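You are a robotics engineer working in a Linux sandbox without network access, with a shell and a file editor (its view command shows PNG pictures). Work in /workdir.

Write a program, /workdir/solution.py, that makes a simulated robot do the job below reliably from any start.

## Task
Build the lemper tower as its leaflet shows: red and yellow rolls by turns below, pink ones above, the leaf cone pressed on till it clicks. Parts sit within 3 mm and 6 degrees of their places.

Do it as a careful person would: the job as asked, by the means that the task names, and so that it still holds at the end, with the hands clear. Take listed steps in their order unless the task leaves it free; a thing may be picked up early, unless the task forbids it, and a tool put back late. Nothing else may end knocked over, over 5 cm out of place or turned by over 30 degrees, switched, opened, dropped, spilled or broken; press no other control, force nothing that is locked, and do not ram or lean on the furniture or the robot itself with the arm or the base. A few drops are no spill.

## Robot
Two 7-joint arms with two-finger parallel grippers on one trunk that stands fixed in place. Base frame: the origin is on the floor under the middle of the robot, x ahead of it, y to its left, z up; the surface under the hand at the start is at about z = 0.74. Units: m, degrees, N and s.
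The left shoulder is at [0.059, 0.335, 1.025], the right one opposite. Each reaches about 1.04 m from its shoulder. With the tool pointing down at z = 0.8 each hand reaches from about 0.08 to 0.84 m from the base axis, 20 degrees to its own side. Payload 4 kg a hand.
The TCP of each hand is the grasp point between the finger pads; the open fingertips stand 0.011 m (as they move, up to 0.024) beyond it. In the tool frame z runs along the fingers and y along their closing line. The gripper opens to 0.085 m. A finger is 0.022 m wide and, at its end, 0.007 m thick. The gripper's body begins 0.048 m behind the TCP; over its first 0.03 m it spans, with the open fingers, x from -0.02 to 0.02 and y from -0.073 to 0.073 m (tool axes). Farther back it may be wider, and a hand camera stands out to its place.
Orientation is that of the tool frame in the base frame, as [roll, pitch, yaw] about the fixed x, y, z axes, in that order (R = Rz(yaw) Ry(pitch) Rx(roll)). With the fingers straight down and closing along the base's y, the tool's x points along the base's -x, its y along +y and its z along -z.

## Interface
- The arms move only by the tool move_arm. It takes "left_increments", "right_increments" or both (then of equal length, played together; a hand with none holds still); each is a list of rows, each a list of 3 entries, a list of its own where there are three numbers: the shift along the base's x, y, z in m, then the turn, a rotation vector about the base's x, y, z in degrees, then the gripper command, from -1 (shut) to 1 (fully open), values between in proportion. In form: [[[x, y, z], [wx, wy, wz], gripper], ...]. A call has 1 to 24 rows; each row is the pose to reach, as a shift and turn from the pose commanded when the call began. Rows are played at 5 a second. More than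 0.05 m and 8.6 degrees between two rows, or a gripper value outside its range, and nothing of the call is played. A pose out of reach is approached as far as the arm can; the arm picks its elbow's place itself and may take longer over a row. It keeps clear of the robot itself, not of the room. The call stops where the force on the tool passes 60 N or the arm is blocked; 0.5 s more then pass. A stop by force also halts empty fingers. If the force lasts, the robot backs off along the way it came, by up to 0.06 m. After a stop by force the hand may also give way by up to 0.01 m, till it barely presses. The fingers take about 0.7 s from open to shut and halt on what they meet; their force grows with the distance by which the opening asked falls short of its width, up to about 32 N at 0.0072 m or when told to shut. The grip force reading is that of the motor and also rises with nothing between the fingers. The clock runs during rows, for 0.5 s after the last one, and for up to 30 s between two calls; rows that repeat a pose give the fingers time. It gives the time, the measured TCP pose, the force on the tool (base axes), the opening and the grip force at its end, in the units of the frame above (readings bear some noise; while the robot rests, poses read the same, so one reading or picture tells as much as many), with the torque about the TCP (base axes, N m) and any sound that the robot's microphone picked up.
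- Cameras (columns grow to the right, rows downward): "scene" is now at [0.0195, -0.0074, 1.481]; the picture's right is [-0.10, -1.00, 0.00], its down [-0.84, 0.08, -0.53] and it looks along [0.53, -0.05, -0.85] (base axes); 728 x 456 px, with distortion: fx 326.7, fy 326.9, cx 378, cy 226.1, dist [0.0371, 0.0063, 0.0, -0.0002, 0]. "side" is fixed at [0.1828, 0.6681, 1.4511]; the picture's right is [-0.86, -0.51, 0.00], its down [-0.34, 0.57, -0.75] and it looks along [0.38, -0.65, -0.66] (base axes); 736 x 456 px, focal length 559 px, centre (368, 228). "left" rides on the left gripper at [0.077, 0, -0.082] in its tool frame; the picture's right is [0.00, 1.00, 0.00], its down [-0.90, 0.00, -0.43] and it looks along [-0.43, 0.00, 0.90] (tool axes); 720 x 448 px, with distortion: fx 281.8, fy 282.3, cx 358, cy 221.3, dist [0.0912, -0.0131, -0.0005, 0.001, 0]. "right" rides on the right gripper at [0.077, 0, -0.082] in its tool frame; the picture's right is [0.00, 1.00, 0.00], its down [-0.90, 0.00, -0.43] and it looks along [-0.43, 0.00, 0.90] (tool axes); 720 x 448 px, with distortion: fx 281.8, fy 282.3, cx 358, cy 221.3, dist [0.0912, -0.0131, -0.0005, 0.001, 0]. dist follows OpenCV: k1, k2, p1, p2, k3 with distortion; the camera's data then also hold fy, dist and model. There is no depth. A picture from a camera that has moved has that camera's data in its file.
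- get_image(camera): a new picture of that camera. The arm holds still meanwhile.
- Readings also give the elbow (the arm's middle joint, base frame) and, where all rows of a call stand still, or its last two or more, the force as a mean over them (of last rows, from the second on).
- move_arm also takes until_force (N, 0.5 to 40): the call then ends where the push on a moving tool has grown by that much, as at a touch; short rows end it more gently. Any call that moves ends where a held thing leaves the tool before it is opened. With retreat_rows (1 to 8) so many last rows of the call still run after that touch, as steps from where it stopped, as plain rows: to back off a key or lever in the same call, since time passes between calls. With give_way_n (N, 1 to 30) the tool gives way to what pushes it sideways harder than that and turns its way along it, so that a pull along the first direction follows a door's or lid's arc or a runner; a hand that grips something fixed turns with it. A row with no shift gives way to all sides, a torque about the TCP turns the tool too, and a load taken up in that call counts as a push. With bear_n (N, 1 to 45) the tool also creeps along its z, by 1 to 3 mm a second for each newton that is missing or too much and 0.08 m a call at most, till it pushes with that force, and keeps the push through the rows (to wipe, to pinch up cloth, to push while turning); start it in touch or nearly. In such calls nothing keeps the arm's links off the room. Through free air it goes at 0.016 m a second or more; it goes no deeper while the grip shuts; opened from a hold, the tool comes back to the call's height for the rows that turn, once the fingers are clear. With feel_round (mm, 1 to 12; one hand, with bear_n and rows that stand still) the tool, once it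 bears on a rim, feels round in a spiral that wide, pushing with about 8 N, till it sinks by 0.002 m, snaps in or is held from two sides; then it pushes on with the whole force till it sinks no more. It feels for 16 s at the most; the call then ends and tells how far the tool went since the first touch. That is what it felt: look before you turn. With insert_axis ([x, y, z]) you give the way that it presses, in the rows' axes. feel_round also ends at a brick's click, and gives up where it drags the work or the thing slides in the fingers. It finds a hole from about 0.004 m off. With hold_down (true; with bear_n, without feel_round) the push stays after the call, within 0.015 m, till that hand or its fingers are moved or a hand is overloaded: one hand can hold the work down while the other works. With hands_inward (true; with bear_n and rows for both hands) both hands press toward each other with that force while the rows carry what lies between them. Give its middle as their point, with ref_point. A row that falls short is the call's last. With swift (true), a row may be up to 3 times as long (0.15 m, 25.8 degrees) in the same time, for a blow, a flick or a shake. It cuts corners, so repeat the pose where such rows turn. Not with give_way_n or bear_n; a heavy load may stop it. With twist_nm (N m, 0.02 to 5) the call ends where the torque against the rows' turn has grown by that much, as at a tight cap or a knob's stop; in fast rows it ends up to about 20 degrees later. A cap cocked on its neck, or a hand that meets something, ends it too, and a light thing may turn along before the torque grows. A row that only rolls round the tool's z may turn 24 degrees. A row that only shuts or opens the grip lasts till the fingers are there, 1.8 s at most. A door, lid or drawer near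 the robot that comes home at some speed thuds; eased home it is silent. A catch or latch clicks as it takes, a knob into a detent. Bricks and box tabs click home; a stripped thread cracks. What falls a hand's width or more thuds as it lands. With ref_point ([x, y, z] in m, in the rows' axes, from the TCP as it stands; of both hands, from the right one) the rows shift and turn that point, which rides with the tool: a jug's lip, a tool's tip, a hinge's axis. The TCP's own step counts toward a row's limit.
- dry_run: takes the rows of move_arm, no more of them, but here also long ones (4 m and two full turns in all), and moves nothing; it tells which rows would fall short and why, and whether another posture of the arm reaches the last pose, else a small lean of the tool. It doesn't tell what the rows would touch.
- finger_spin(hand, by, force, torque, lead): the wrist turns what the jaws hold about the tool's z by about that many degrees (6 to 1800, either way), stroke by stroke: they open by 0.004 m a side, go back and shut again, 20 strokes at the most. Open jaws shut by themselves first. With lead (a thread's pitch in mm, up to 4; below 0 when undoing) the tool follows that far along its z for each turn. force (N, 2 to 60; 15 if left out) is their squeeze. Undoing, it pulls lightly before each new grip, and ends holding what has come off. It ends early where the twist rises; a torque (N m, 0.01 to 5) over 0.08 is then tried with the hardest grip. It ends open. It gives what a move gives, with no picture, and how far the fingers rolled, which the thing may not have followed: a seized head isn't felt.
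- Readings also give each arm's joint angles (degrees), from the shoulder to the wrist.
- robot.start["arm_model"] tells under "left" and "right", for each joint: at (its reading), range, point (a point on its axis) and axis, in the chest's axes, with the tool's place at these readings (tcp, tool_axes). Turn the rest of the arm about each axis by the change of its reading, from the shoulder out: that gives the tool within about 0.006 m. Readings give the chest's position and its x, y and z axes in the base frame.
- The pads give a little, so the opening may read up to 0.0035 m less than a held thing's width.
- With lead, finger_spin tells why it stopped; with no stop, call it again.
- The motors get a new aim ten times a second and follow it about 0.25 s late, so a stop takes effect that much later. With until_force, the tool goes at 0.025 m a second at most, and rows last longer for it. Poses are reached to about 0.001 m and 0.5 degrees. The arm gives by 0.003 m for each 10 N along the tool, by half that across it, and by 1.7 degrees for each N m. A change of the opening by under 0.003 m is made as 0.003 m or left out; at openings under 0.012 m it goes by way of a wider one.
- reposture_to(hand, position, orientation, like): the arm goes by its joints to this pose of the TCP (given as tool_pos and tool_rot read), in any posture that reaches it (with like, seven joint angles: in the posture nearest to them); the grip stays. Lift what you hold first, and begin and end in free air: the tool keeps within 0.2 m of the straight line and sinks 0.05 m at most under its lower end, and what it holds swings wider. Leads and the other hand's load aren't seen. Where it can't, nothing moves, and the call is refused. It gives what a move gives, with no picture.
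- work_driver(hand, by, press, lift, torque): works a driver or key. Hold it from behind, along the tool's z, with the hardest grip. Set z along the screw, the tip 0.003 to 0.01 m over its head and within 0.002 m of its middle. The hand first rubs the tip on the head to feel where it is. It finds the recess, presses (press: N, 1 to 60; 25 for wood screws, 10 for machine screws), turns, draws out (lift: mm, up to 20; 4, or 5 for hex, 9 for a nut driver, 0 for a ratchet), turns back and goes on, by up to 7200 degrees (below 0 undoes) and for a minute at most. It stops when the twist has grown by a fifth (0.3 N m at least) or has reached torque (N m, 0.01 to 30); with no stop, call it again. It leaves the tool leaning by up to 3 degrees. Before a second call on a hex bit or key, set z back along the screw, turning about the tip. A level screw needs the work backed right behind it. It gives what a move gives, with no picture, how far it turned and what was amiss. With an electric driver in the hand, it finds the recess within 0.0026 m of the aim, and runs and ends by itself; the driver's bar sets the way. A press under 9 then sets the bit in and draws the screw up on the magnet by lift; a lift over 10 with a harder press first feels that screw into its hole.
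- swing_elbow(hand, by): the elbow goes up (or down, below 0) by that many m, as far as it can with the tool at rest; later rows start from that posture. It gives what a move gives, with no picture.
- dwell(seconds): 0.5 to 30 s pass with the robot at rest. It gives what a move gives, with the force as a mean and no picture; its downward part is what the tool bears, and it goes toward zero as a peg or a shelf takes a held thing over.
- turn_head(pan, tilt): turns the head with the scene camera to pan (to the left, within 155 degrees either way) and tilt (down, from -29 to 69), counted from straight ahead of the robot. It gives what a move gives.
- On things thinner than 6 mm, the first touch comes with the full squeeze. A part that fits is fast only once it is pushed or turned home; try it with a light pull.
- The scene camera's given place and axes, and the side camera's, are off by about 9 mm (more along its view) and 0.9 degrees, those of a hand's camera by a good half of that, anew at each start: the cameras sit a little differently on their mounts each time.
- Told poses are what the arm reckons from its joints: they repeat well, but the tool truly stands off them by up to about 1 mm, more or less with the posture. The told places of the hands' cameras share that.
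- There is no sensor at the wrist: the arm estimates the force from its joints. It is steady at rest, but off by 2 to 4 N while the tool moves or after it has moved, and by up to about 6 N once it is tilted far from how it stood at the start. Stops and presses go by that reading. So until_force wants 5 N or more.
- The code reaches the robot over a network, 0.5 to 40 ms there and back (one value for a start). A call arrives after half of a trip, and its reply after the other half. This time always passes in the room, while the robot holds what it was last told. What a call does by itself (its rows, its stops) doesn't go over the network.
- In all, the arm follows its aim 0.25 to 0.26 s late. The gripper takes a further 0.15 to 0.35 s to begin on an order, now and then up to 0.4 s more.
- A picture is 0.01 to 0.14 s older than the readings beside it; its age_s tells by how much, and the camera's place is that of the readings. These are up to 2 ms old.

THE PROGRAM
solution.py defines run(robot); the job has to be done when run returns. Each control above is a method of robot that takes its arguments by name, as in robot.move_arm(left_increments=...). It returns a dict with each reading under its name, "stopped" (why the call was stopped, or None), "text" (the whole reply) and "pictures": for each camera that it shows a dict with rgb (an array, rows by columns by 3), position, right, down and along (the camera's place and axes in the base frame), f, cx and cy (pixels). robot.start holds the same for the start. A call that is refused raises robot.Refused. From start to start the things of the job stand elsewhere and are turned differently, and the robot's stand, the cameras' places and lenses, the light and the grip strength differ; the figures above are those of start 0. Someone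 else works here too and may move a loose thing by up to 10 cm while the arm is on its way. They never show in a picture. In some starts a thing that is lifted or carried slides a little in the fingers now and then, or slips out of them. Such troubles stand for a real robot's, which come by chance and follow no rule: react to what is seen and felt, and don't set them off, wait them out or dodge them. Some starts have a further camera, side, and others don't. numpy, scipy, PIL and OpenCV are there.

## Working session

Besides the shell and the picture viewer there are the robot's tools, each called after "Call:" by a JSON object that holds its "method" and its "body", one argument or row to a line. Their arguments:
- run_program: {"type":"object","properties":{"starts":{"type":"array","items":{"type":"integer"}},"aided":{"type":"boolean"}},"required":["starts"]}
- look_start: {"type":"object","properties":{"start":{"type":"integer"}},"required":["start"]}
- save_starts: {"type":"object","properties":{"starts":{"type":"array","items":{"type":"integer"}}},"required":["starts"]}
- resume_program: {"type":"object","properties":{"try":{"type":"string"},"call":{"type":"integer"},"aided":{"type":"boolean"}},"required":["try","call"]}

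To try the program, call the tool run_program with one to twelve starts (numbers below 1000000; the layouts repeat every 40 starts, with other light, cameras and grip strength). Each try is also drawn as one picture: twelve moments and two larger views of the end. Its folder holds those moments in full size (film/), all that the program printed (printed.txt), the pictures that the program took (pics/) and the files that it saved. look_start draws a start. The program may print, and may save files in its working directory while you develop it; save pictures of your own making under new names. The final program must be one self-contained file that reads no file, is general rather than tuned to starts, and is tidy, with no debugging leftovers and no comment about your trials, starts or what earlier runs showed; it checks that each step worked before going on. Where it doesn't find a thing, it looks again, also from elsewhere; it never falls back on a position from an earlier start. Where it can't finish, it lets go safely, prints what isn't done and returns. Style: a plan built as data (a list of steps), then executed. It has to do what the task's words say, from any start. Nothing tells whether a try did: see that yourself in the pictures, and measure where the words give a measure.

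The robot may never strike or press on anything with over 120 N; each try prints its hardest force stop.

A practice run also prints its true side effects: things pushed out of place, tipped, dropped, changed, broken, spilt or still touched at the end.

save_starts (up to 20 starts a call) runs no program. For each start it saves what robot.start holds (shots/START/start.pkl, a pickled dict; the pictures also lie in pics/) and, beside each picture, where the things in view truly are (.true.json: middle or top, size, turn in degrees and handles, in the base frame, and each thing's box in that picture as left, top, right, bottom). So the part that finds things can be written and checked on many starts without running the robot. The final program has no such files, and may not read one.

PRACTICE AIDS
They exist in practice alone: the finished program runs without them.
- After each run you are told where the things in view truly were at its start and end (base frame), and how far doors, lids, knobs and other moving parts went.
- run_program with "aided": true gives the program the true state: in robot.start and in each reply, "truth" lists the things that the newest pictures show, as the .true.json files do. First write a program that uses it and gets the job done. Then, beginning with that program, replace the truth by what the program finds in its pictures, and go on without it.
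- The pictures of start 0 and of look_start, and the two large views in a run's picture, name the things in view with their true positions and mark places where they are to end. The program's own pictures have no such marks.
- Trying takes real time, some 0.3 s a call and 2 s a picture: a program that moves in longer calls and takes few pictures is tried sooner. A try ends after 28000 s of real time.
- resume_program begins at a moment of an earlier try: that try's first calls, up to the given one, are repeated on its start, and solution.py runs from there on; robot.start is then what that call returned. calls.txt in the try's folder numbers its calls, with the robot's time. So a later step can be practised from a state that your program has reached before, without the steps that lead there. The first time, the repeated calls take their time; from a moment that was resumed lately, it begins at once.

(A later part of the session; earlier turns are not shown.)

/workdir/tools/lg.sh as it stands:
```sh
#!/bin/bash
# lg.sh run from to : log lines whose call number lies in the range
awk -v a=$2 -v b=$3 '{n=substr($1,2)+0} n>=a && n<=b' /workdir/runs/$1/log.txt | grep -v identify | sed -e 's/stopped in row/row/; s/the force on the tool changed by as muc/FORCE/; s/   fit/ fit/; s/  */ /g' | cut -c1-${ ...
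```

```bash
cd /workdir && tools/lg.sh 014_start4 78 140 170 | grep -v 'fit#' | head -60
```

```text
[78 p29] TRUE red party roll [0.547, 0.054, 0.778] yaw 90.0 tilt 0
[78 p29] set_grip op 0.0514 squeeze 0.0
[80 p30] recognise red roll (0.5488 0.0540 0.7769 t0.5 h-90.2) merit 0.80 band 1.00
[80 p30] check OK red roll d[-0.7 0.1 0. ] misfit 0.26
[80 p30] choose == red roll left cost 1.4 w38 (0.706 0.323 0.781 lean 0 cam -4)->(0.659 -0.010 0.793 lean 0 cam -60) 
[83 p31] recognise red roll (0.7075 0.3232 0.7645 t0.4 h85.9) merit 0.78 band 1.00
[85 p31] move {'until_force': 5} [0.7073, 0.3231, 0.7811] F [0.2, 0.4, 2.3] op 0.0514 0.1 
[86 p31] move {} [0.7074, 0.323, 0.7808] F [0.2, 0.2, 1.4] op 0.0326 0.1 row 3 (left hand): the held thing left the tool; the comman 
[87 p31] set_grip op 0.0326 squeeze 0.0
[87 p31] !! Trouble: the fingers did not get hold of the red roll.
[88 p31] set_grip op 0.0525 squeeze 0.0
[89 p31] forget red roll(0.7075 0.3230 0.7656 t0.5 h85.7)
[98 p34] search red roll 3 views -> ['(0.7088 0.3204 0.7665 t8.1 h86.0)']
[98 p34] choose == red roll left cost 2.0 w38 (0.709 0.323 0.782 lean 8 cam -4)->(0.659 -0.010 0.793 lean 0 cam -60) 
[101 p35] recognise red roll (0.7083 0.3193 0.7667 t8.0 h86.6) merit 0.41 band 0.99
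[101 p35] forget red roll(0.7088 0.3204 0.7668 t8.1 h86.0)
[110 p38] search red roll 3 views -> ['(0.7086 0.3203 0.7666 t7.8 h85.6)']
[110 p38] choose == red roll left cost 2.7 w38 (0.709 0.323 0.787 lean 8 cam -4)->(0.659 -0.010 0.798 lean 0 cam -60) 
[113 p39] recognise red roll (0.7083 0.3193 0.7664 t7.9 h86.7) merit 0.43 band 0.89
[113 p39] forget red roll(0.7086 0.3203 0.7668 t7.8 h85.6)
[122 p42] search red roll 3 views -> ['(0.7086 0.3201 0.7668 t7.4 h85.8)']
[122 p42] choose == red roll left cost 11.0 w38 (0.705 0.322 0.781 lean 17 cam -2)->(0.448 -0.073 0.772 lean 15 cam -150) STAGE tilt 0
[125 p43] recognise red roll (0.7084 0.3194 0.7660 t7.7 h86.3) merit 0.46 band 1.00
[125 p43] forget red roll(0.7086 0.3201 0.7668 t7.4 h85.8)
[134 p46] search red roll 3 views -> ['(0.7087 0.3205 0.7663 t7.8 h85.7)']
[134 p46] choose none
[134 p46] choose == pink roll left cost 0.5 w38 (0.707 0.237 0.781 lean 1 cam 2)->(0.440 -0.070 0.773 lean 0 cam -90) STAGE tilt 0
[137 p47] recognise pink roll (0.7074 0.2380 0.7652 t1.0 h91.9) merit 0.79 band 1.00
[139 p47] move {'until_force': 5} [0.7072, 0.2384, 0.7814] F [0.9, 0.9, 1.4] op 0.0525 0.0 
[140 p47] set_grip op 0.0333 squeeze 3.0
```

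```bash
cd /workdir && tools/lg.sh 014_start22 196 345 170 | grep -v 'fit#' | grep -v 'TRUE.*\(red\|tier\|spacer\)' | head -90
```

```text
[197 p62] recognise yellow roll (0.4550 0.0756 0.7552 t0.5 h-0.3) merit 0.84 band 1.00
[197 p62] choose == yellow roll left cost 2.6 w38 (0.455 0.076 0.772 lean 0 cam -90)->(0.592 -0.157 0.793 lean 0 cam -121) 
[199 p63] recognise yellow roll (0.4549 0.0753 0.7553 t0.7 h-0.3) merit 0.81 band 1.00
[201 p63] move {'until_force': 5} [0.455, 0.0756, 0.7727] F [0.0, -0.4, -0.3] op 0.0524 0.0 
[202 p63] set_grip op 0.0337 squeeze 3.1
[204 p64] in_hand SLID yellow roll d[-0. 0.3 3.6] r[-0.1 -0.3 0.4] share 0.70
[205 p64] TRUE yellow party roll [0.592, -0.159, 0.84] yaw -30.0 tilt 1
[207 p65] TRUE yellow party roll [0.591, -0.16, 0.811] yaw -30.0 tilt 1
[210 p66] TRUE yellow party roll [0.592, -0.16, 0.781] yaw -31.0 tilt 1
[210 p66] move {'until_force': 5} [0.593, -0.158, 0.7961] F [0.1, 0.1, 0.0] op 0.0337 2.8 
[211 p66] TRUE yellow party roll [0.592, -0.16, 0.778] yaw -31.0 tilt 0
[211 p66] set_grip op 0.0524 squeeze 0.0
[213 p67] recognise yellow roll (0.5913 -0.1579 0.7765 t0.7 h-31.6) merit 0.81 band 1.00
[213 p67] check OK yellow roll d[-0.5 -0.6 0. ] misfit 0.28
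[213 p67] choose == spacer right cost 4.6 w25 (0.508 -0.496 0.803 lean 29 cam 122)->(0.630 -0.101 0.815 lean 30 cam 89) 
[214 p67] !! Trouble: the left arm was stopped: it fell short of the pose.
[215 p67] choose == spacer right cost 4.6 w25 (0.508 -0.496 0.803 lean 29 cam 122)->(0.630 -0.101 0.815 lean 30 cam 89) 
[218 p67] TRUE drip pan [0.769, -0.785, 0.75] yaw -90.0 tilt 0
[218 p67] TRUE pulp bag [0.885, -0.635, 0.772] yaw -90.0 tilt 0
[219 p68] recognise spacer (0.5043 -0.4918 0.7780 t0.2 h1.5) merit 0.88 
[221 p68] move {'until_force': 5} [0.5081, -0.4973, 0.8041] F [0.0, -1.6, 0.7] op 0.0392 0.0 
[223 p68] set_grip op 0.0249 squeeze 28.7
[231 p71] move {'until_force': 8} [0.6302, -0.1022, 0.8161] F [-1.6, 0.5, 7.5] op 0.0249 28.4 
[232 p71] set_grip op 0.0387 squeeze 0.1
[234 p72] recognise spacer (0.6314 -0.0952 0.7902 t1.3 h-90.6) merit 0.74 
[234 p72] check OK spacer d[ 1.3 -0.2 0. ] misfit 0.46
[234 p72] choose == upper tier right cost 1.1 w25 (0.626 -0.333 0.793 lean 0 cam -61)->(0.630 -0.095 0.862 lean 0 cam 179) 
[239 p74] inspect done
[239 p74] choose == upper tier right cost 1.1 w25 (0.626 -0.333 0.793 lean 0 cam -61)->(0.630 -0.095 0.863 lean 0 cam 179) 
[241 p75] recognise upper tier (0.6269 -0.3345 0.7486 t0.2 h-0.7) merit 0.89 
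[243 p75] move {'until_force': 5} [0.6273, -0.3346, 0.7924] F [-0.1, 0.4, 1.6] op 0.0387 0.0 
[246 p75] set_grip op 0.0244 squeeze 28.8
[251 p77] in_hand SLID upper tier d[-0.5 0.8 0.6] r[-0.1 -0.2 5.1] share 0.85
[255 p78] move {'until_force': 8} [0.6299, -0.0954, 0.8623] F [2.6, 2.9, 0.8] op 0.0235 28.5 
[256 p78] set_grip op 0.0392 squeeze 0.0
[258 p79] recognise upper tier (0.6301 -0.0952 0.8179 t0.2 h-0.9) merit 0.89 
[258 p79] check OK upper tier d[ 0.3 -0. 0. ] misfit 0.09
[258 p79] choose == pink roll right cost 3.3 w38 (0.711 0.086 0.786 lean 14 cam 1)->(0.674 -0.096 0.864 lean 15 cam -1) 
[261 p80] recognise pink roll (0.7154 0.0889 0.7657 t0.8 h91.6) merit 0.80 band 1.00
[263 p80] move {'until_force': 5} [0.7096, 0.0885, 0.7856] F [0.0, -1.0, 1.7] op 0.0484 0.0 
[264 p80] set_grip op 0.0337 squeeze 2.9
[265 p80] TRUE pink party roll [0.715, 0.089, 0.795] yaw -89.0 tilt 0
[266 p81] in_hand SLID pink roll d[-0.9 -0.2 3.1] r[-0. 0.3 0.1] share 0.62
[267 p81] TRUE pink party roll [0.679, -0.097, 0.929] yaw -91.0 tilt 1
[269 p82] TRUE pink party roll [0.679, -0.096, 0.877] yaw -91.0 tilt 1
[272 p83] TRUE pink party roll [0.68, -0.096, 0.848] yaw -91.0 tilt 1
[272 p83] move {'until_force': 5} [0.6746, -0.0954, 0.8684] F [-1.5, 1.3, 0.8] op 0.0337 2.8 
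[273 p83] TRUE pink party roll [0.68, -0.096, 0.843] yaw -90.0 tilt 1
[273 p83] set_grip op 0.0484 squeeze 0.0
[275 p84] recognise pink roll (0.6812 -0.0950 0.8451 t5.0 h90.3) merit 0.79 band 1.00
[280 p86] recognise pink roll (0.6800 -0.0952 0.8433 t0.6 h90.0) merit 0.79 band 1.00
[280 p86] check OK pink roll d[0.8 1.1 0. ] misfit 0.49
[280 p86] choose == pink roll left cost 3.7 w38 (0.528 0.328 0.781 lean 1 cam 65)->(0.607 -0.053 0.860 lean 0 cam -61) 
[285 p87] recognise pink roll (0.5277 0.3285 0.7645 t0.4 h155.1) merit 0.83 band 1.00
[287 p87] move {'until_force': 5} [0.5277, 0.3286, 0.7813] F [0.5, -0.1, 0.4] op 0.0524 0.1 
[288 p87] set_grip op 0.0337 squeeze 2.9
[289 p87] TRUE pink party roll [0.528, 0.328, 0.795] yaw -25.0 tilt 0
[291 p88] TRUE pink party roll [0.606, -0.053, 0.93] yaw -150.0 tilt 1
[293 p89] TRUE pink party roll [0.607, -0.053, 0.875] yaw -151.0 tilt 0
[296 p90] TRUE pink party roll [0.606, -0.053, 0.846] yaw -151.0 tilt 0
[296 p90] move {'until_force': 5} [0.6064, -0.0528, 0.864] F [1.4, -0.3, -1.5] op 0.0337 2.7 
[297 p90] TRUE pink party roll [0.605, -0.052, 0.843] yaw -151.0 tilt 0
[297 p90] set_grip op 0.0524 squeeze 0.0
[299 p91] recognise pink roll (0.6044 -0.0509 0.8421 t0.5 h28.1) merit 0.77 band 1.00
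[299 p91] check OK pink roll d[ 0.1 -0.4 0. ] misfit 0.15
[299 p91] choose == pink roll left cost 5.8 w38 (0.620 0.178 0.784 lean 30 cam -2)->(0.607 -0.126 0.860 lean 30 cam -121) 
[301 p91] reposture left
[301 p91] !! Trouble: the left hand has no way to [0.59 0.18 0.84].
[301 p91] choose == pink roll right cost 6.6 w38 (0.625 0.177 0.786 lean 15 cam -4)->(0.599 -0.139 0.862 lean 15 cam 58) 
[305 p92] recognise pink roll (0.6335 0.1746 0.7653 t2.7 h85.6) merit 0.80 band 1.00
[307 p92] move {'until_force': 5} [0.6282, 0.1758, 0.7856] F [-1.3, 1.4, 1.2] op 0.0484 0.1 
[308 p92] set_grip op 0.0337 squeeze 3.3
[309 p92] TRUE pink party roll [0.634, 0.174, 0.778] yaw -95.0 tilt 1
[309 p92] !! Trouble: the pink roll has slipped out of the fingers.
[310 p92] set_grip op 0.0480 squeeze 0.0
[311 p92] forget pink roll(0.6337 0.1749 0.7961 t2.5 h85.7)
[322 p95] search pink roll 3 views -> ['(0.6339 0.1780 0.7660 t5.5 h84.9)']
[322 p95] choose == pink roll right cost 5.4 w38 (0.629 0.177 0.786 lean 16 cam -7)->(0.599 -0.139 0.862 lean 15 cam 58) 
[326 p95] TRUE pink party roll [0.686, 0.237, 0.766] yaw -116.0 tilt 0
[327 p96] recognise pink roll (0.6341 0.1783 0.7664 t5.5 h85.6) merit 0.00 band 0.60
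[327 p96] forget pink roll(0.6339 0.1780 0.7663 t5.5 h84.9)
[338 p99] search pink roll 3 views -> ['(0.6858 0.2379 0.7649 t1.5 h64.1)']
[338 p99] choose == pink roll left cost 5.7 w38 (0.677 0.243 0.784 lean 30 cam -25)->(0.607 -0.126 0.860 lean 30 cam -121) 
[341 p100] recognise pink roll (0.6848 0.2362 0.7645 t2.5 h64.5) merit 0.61 band 1.00
[343 p100] move {'until_force': 5} [0.6757, 0.2409, 0.784] F [0.5, 1.3, 1.2] op 0.0484 0.0 
[344 p100] TRUE pink party roll [0.685, 0.235, 0.766] yaw -115.0 tilt 1
[344 p100] set_grip op 0.0328 squeeze 1.5
[345 p100] TRUE pink party roll [0.686, 0.235, 0.784] yaw -115.0 tilt 2
[345 p100] move {} [0.676, 0.2411, 0.8034] F [-0.2, 0.0, -1.3] op 0.0328 1.0 row 4 (left hand): the held thing left the tool; the comman 
[345 p100] !! Trouble: the left arm was stopped: row 4 (left hand): the held thing left the tool; the commanded pose is now the measured one.
```

```bash
cd /workdir && wc -l src/*.py && ls
```

```text
  145 src/10_head.py
  132 src/20_view.py
  294 src/30_shapes.py
  104 src/40_fit.py
  181 src/45_find.py
   96 src/47_terrain.py
  243 src/50_arm.py
  192 src/60_plan.py
  184 src/70_place.py
  329 src/80_build.py
 1900 total
build.sh
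main.py
pics
runs
shots
solution.py
src
src_bak1
src_bak2
start0
tools
view
```

```bash
cd /workdir && cat src/80_build.py
```

```text
# ---------------------------------------------------------------------------------- building

Step = namedtuple("Step", "part tray place rise")
Load = namedtuple("Load", "thing move origin inside")
SOFT_GRIP, LIFT, ENTRY, MOST_SLIDE = 0.85, 0.03, 0.012, 0.008
MOST_OFFSET, MOST_TURN = 0.0028, 5.0
MOST_TROUBLES, MOST_MOVES = 6, 90


def make_plan():
    """The leaflet's steps. place is the part's pose on its tray, rise how far above that it starts down."""
    base, tier = Base(), Tier()
    pole, deck, sleeve = base.post[1], base.floor + Spacer.length, tier.post[1]
    return [*(Step("red roll", "base", base.seat(k), LIFT) for k in (1, 3, 5)),
            *(Step("yellow roll", "base", base.seat(k), LIFT) for k in (0, 2, 4)),
            Step("spacer", "base", pose((base.floor + Spacer.length / 2) * Z), pole - base.floor + ENTRY),
            Step("upper tier", "base", pose(deck * Z), pole - deck + ENTRY),
            *(Step("pink roll", "upper tier", tier.seat(k), LIFT) for k in (0, 1, 2)),
            Step("cone", "upper tier", pose(sleeve * Z), pole - deck - sleeve + ENTRY)]


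def misfit(shape, place, goal):
    """How far a thing is from its goal, as a share of what is allowed."""
    if shape.round:
        askew = min(angle(place[:3, 2], (goal @ twin)[:3, 2]) for twin in shape.twins[:2])
    else:
        askew = min(swing(place, goal @ twin) for twin in shape.twins)
    offset = np.linalg.norm((place[:3, 3] - goal[:3, 3]) * (1, 1, 0.7))
    return max(offset / MOST_OFFSET, askew / MOST_TURN)


def has_clicked(arm):
    return "snap" in arm.heard or "click" in arm.heard


class Builder(Workplace):
    """Carries out the steps of the plan."""

    def __init__(self, robot, plan):
        super().__init__(robot)
        self.plan, self.failed, self.load = plan, [], None
        self.clicked, self.inspected, self.trusted = False, True, True

    def tray(self, step):
        return next(iter(self.named(step.tray)), None)

    def goal(self, step):
        return self.tray(step).pose @ step.place

    def seated(self, thing, step):
        """Whether the thing is the step's part in its place; for the cone, the click is the proof."""
        if thing.shape.name != step.part or self.tray(step) is None:
            return False
        return misfit(thing.shape, thing.pose, self.goal(step)) < (4 * self.clicked if step.part == "cone" else 1)

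    def done(self, step):
        return any(self.seated(thing, step) for thing in self.things)

    def settle(self):
        """Notes which things sit in their places; the others are loose."""
        def worth(place):
            return place[0, 0] / 2 + sum(
                thing.shape.name == step.part and misfit(thing.shape, thing.pose, place @ step.place) < 1
                for step, thing in product(self.plan, self.things) if step.tray == "base")

        for base in self.named("base"):
            if not self.riders(base):
                base.pose = max((level(base.pose) @ twin for twin in base.shape.twins), key=worth)
        for thing in self.things:
            thing.on = next((self.tray(step) for step in self.plan if self.seated(thing, step)), None)

    def loose(self, name):
        return [thing for thing in self.named(name) if thing.on is None]

    def on_pole(self, name):
        """The poses that the part may have if it has fallen onto the pole."""
        shape = self.shapes[name]
        return [self.goal(step) @ turn(Z, yaw) for step in self.plan if step.part == name and self.tray(step)
                for yaw in ([] if shape.soft else [0] if shape.round else range(0, 120, 8))]

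    def choose(self, things, step):
        """The best first move for one of the things toward the step's goal, or toward a free spot."""
        for patient in (False, True):
            choices = []
            for thing in things:
                planner = Planner(self.arms, self.terrain, thing, self.without(thing))
                for move in planner.moves(self.goal(step) if step else None, patient):
                    tried = any(arm is move.arm and distance(tool, move.pick.tool) < 0.003
                                and swing(tool, move.pick.tool) < 5 for arm, tool in self.failed)
                    if not tried and planner.works(move, step.rise if move.final else LIFT):
                        choices.append((thing, move))
                        break
            if choices:
                return min(choices, key=lambda choice: choice[1].cost)
        return None

    def next_move(self, step):
        """A thing and its move: the step's part, or something that is in that part's way."""
        shape, parts = self.shapes[step.part], self.loose(step.part)
        movable = [thing for thing in self.without(*self.named("base")) if thing.on is None]
        strays = [thing for thing in movable if Obstacles(None, [thing]).gap(self.goal(step), load_body(shape)) < 0.001]
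        neighbours = [thing for thing in movable
                      if any(0 < np.linalg.norm(thing.middle - p.middle) < 0.07 + thing.shape.size for p in parts)]
        return (self.choose([thing for thing in strays if thing in parts] if strays else parts, step)
                or self.choose(strays or neighbours, None))

    def advance(self, step):
        """Does the next thing that brings the step nearer to being done."""
        wanted = [thing.shape.name for thing in self.lost]
        wanted += [step.tray] * (self.tray(step) is None) + [step.part] * (not self.loose(step.part))
        if wanted:
            return self.seek(self.shapes[wanted[0]], self.on_pole(wanted[0]))
        choice = self.next_move(step)
        if choice is None:
            self.failed = []
            for thing in self.loose(step.part):
                self.forget(thing)
            raise Trouble(f"there is no way to bring the {step.part} to its place")
        thing, move = choice
        if move.final and isinstance(thing.shape, Tray) and not (self.inspected and move.arm is self.arms[0]):
            return self.inspect([move.arm])
        if self.pick(thing, move):
            self.deliver(step if move.final else None)

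    def pick(self, thing, move):
        """Takes the thing; false if a last look shows that the move has to be planned anew."""
        arm, grip, shape, planned = move.arm, move.grip, thing.shape, thing.pose
        self.use(arm)
        self.failed.append((arm, move.pick.tool))
        views, known = [], list(self.things)
        if obliqueness(move.pick.tool) > 40:
            views = self.tour(arm, sorted(self.viewpoints(arm, thing.middle, 0.2),
                                          key=lambda tool: swing(tool, move.pick.tool))[:1])
        arm.grip = grip.opening
        self.travel(arm, backed(move.pick.tool, STANDOFF))
        views.append(arm.look())
        place, merit = recognise(shape, planned, views, self.without(thing), (0.006, 0.006, 0.002, 3, 3, 10))
        if merit < shape.sure:
            self.forget(thing)
            return False
        thing.pose = self.terrain.rested(shape, place)
        self.review(views)
        self.settle()
        target = thing.pose @ inverse(planned) @ move.pick.tool
        gap = Obstacles(self.terrain, self.without(thing)).gap(target, hand_body(grip.width, grip.opening))
        if thing.on or known != self.things:
            self.failed.pop()
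            return False
        if gap < LEAST_GAP / 2 or distance(target, move.pick.tool) > 0.008 or swing(target, move.pick.tool) > 12:
            return False
        arm.go([backed(target, 0.035)])
        if not arm.feel(target, 5):
            raise Trouble(f"the fingers met something on their way to the {shape.name}")
        self.load = Load(thing, move, arm.aim, inverse(grip.tool))
        arm.set_grip(grip.width * SOFT_GRIP if shape.soft else 0.0)
        if not arm.holds(grip.width):
            raise Trouble(f"the fingers did not get hold of the {shape.name}")
        return True

    def watch(self, step=None):
        """Sees how the load sits in the fingers, and where the step's tray stands; returns how far it has slid."""
        arm, (thing, move, _, before) = self.arms[0], self.load
        if not arm.holds(move.grip.width):
            raise Trouble(f"the {thing.shape.name} has slipped out of the fingers")
        view = arm.look()
        inside = in_hand(thing.shape, before, view)
        if inside is None:
            raise Trouble(f"the {thing.shape.name} is not seen in the hand")
        self.load, thing.pose = self.load._replace(inside=inside), arm.tool @ inside
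        if step and not isinstance(thing.shape, Tray) and not self.follow_tray(self.tray(step), [view]):
            self.inspected = self.trusted = False
            raise Trouble(f"the {step.tray} is not where it was")
        return distance(before, inside)

    def way_to(self, end, rise):
        """The loaded hand's waypoints to rise above a pose of the tool, or None."""
        arm, (thing, move, _, inside) = self.arms[0], self.load
        planner = Planner([arm], self.terrain, thing, self.without(thing))
        route = planner.carry(arm, arm.joints, arm.aim, end, move.grip, inside, rise, MOST_STRAIN + 4)
        return route and route.waypoints

    def line_up(self, step):
        """Brings the load above its place, on the step's tray or on a free spot; returns the tool's goal."""
        arm, (thing, move, _, _) = self.arms[0], self.load
        rise = step.rise if step else LIFT
        put = inverse(self.tray(step).pose) @ move.put.place if step else move.put.place

        def target():
            return (self.tray(step).pose @ put if step else put) @ inverse(self.load.inside)

        for _ in range(4):
            waypoints = self.way_to(target(), rise)
            if not waypoints:
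                raise Trouble(f"there is no way to carry the {thing.shape.name} as it is held")
            for leg in (waypoints[:-1], waypoints[-1:]):
                arm.go(leg, step=0.03)
                self.watch(step)
                entry = shifted(target(), rise * Z)
                if distance(entry, waypoints[-1]) > 0.005 or swing(entry, waypoints[-1]) > 6:
                    break
            else:
                arm.go([entry])
                return target()
        raise Trouble(f"the {thing.shape.name} does not stay still in the fingers")

    def deliver(self, step):
        """Takes the load to the step's place, or without a step to its move's free spot."""
        arm, thing = self.arms[0], self.load.thing
        arm.go([shifted(arm.aim, LIFT * Z)], step=0.015)
        if self.watch() > MOST_SLIDE:
            raise Trouble(f"the {thing.shape.name} has slid in the fingers")
        target = self.line_up(step)
        if step and not thing.shape.soft:
            self.thread(arm, target, step)
        elif not arm.feel(shifted(target, (0.0005 if step else -0.002) * Z), 5) and distance(arm.tool, target) > 0.007:
            raise Trouble(f"the {thing.shape.name} met something on its way down")
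        self.release()
        self.inspected, self.failed = False, []
        self.check(thing, step)

    def thread(self, arm, target, step):
        """Slides the held part down the pole till it sits; the cone is pressed on till it clicks."""
        def above():
            return arm.tool[2, 3] - target[2, 3]

        arm.heard = ""
        for _ in range(3):
            arm.feel(shifted(arm.aim, (target[2, 3] - arm.aim[2, 3] - 0.003) * Z), 8)
            if above() < step.rise - ENTRY - 0.006:
                break
            arm.press(8, 4, feel_round=5)
        if above() > step.rise - ENTRY - 0.006:
            raise Trouble(f"the {step.part} does not find the pole")
        if step.part == "cone":
            for force in (10, 14, 18, 22, 26, 30):
                if not has_clicked(arm) and above() > -0.005:
                    arm.press(force, 6)
            self.clicked = has_clicked(arm)
        elif above() > 0.004:
            raise Trouble(f"the {step.part} does not go down the pole")

    def release(self):
        """Lets the load go and draws the fingers back."""
        arm, (thing, move, _, inside) = self.arms[0], self.load
        thing.pose, self.load = arm.tool @ inside, None
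        arm.set_grip(move.grip.opening)
        arm.move([backed(arm.aim, STANDOFF)], step=0.025)

    def check(self, thing, step):
        """Measures where a thing that was let go has come to rest."""
        shape = thing.shape
        if step and step.part == "cone":
            if not self.clicked:
                raise Trouble("the cone has not clicked")
            return
        for second_look in (False, True):
            views = self.examine(thing.middle, 0.2, 2) if second_look else [self.arms[0].look()]
            if step and not isinstance(shape, Tray):
                self.follow_tray(self.tray(step), views)
            place, merit = recognise(shape, thing.pose, views, self.without(thing), (0.004, 0.004, 0.002, 4, 4, 6))
            if step and abs(place[2, 3] - self.goal(step)[2, 3]) < 0.004:
                place[2, 3] = self.goal(step)[2, 3]
            if merit > shape.sure and (not step or misfit(shape, place, self.goal(step)) < 0.8):
                break
        thing.pose = self.terrain.rested(shape, place)
        if merit < shape.sure:
            self.forget(thing)
        if merit < shape.sure or step and not self.seated(thing, step):
            raise Trouble(f"the {shape.name} does not lie where it was put")

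    def inspect(self, arms=None):
        """Measures the top tray of the tower, and the rolls on it, afresh."""
        tray = next((tier for tier in self.named("upper tier") if tier.on), self.named("base")[0])
        views = self.examine(tray.pose[:3, 3] + 0.03 * Z, 0.27, 2, arms)
        self.trusted = True
        if not self.follow_tray(tray, views):
            self.forget(tray)
            raise Trouble(f"the {tray.shape.name} is not where it was")
        for roll in [thing for thing in self.things if thing.on is tray and thing.shape.soft]:
            roll.pose, merit = refine(roll.shape, roll.pose, views, self.without(roll), (0.002, 0.002, 0.001, 2, 2, 3))
            if merit < LIKELY:
                self.forget(roll)
        self.review(views)
        self.inspected = True

    def put_back(self):
        """Lowers the load onto the place that it was taken from."""
        arm, origin = self.arms[0], self.load.origin
        if np.linalg.norm(arm.aim[:2, 3] - origin[:2, 3]) > 0.005 or swing(arm.aim, origin) > 5:
            arm.move(self.way_to(origin, LIFT) or [raised(arm.aim, 1.0), raised(origin, 1.0)], step=0.03)
        if arm.squeeze > 1:
            arm.feel(shifted(arm.aim, (origin[2, 3] - arm.aim[2, 3]) * Z), 5)

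    def recover(self):
        """After trouble, leaves the hand empty and clear; what it held is then looked for anew."""
        arm = self.arms[0]
        if self.load:
            thing = self.load.thing
            if arm.squeeze > 1 and arm.opening > 0.01:
                self.put_back()
            self.release()
            self.forget(thing)
        elif arm.aim[2, 3] < 0.95:
            arm.move([backed(arm.aim, 0.04)], step=0.025)

    def build(self):
        troubles, step = 0, None
        for _ in range(MOST_MOVES):
            self.settle()
            previous, step = step, next((step for step in self.plan if not self.done(step)), None)
            troubles *= step is previous
            if troubles >= MOST_TROUBLES or step is None and self.inspected:
                break
            try:
                self.advance(step) if step and self.trusted else self.inspect()
            except (Trouble, self.arms[0].robot.Refused) as trouble:
                print(f"Trouble: {trouble}.")
                troubles += 1
                self.recover()
        try:
            self.park(self.arms[0])
        except Trouble as trouble:
            print(f"Trouble: {trouble}.")
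        undone = [f"{step.part} on the {step.tray}" for step in self.plan if not self.done(step)]
        print(f"Not done: {', '.join(undone)}." if undone else "The tower is built.")


def run(robot):
    Builder(robot, make_plan()).build()
```

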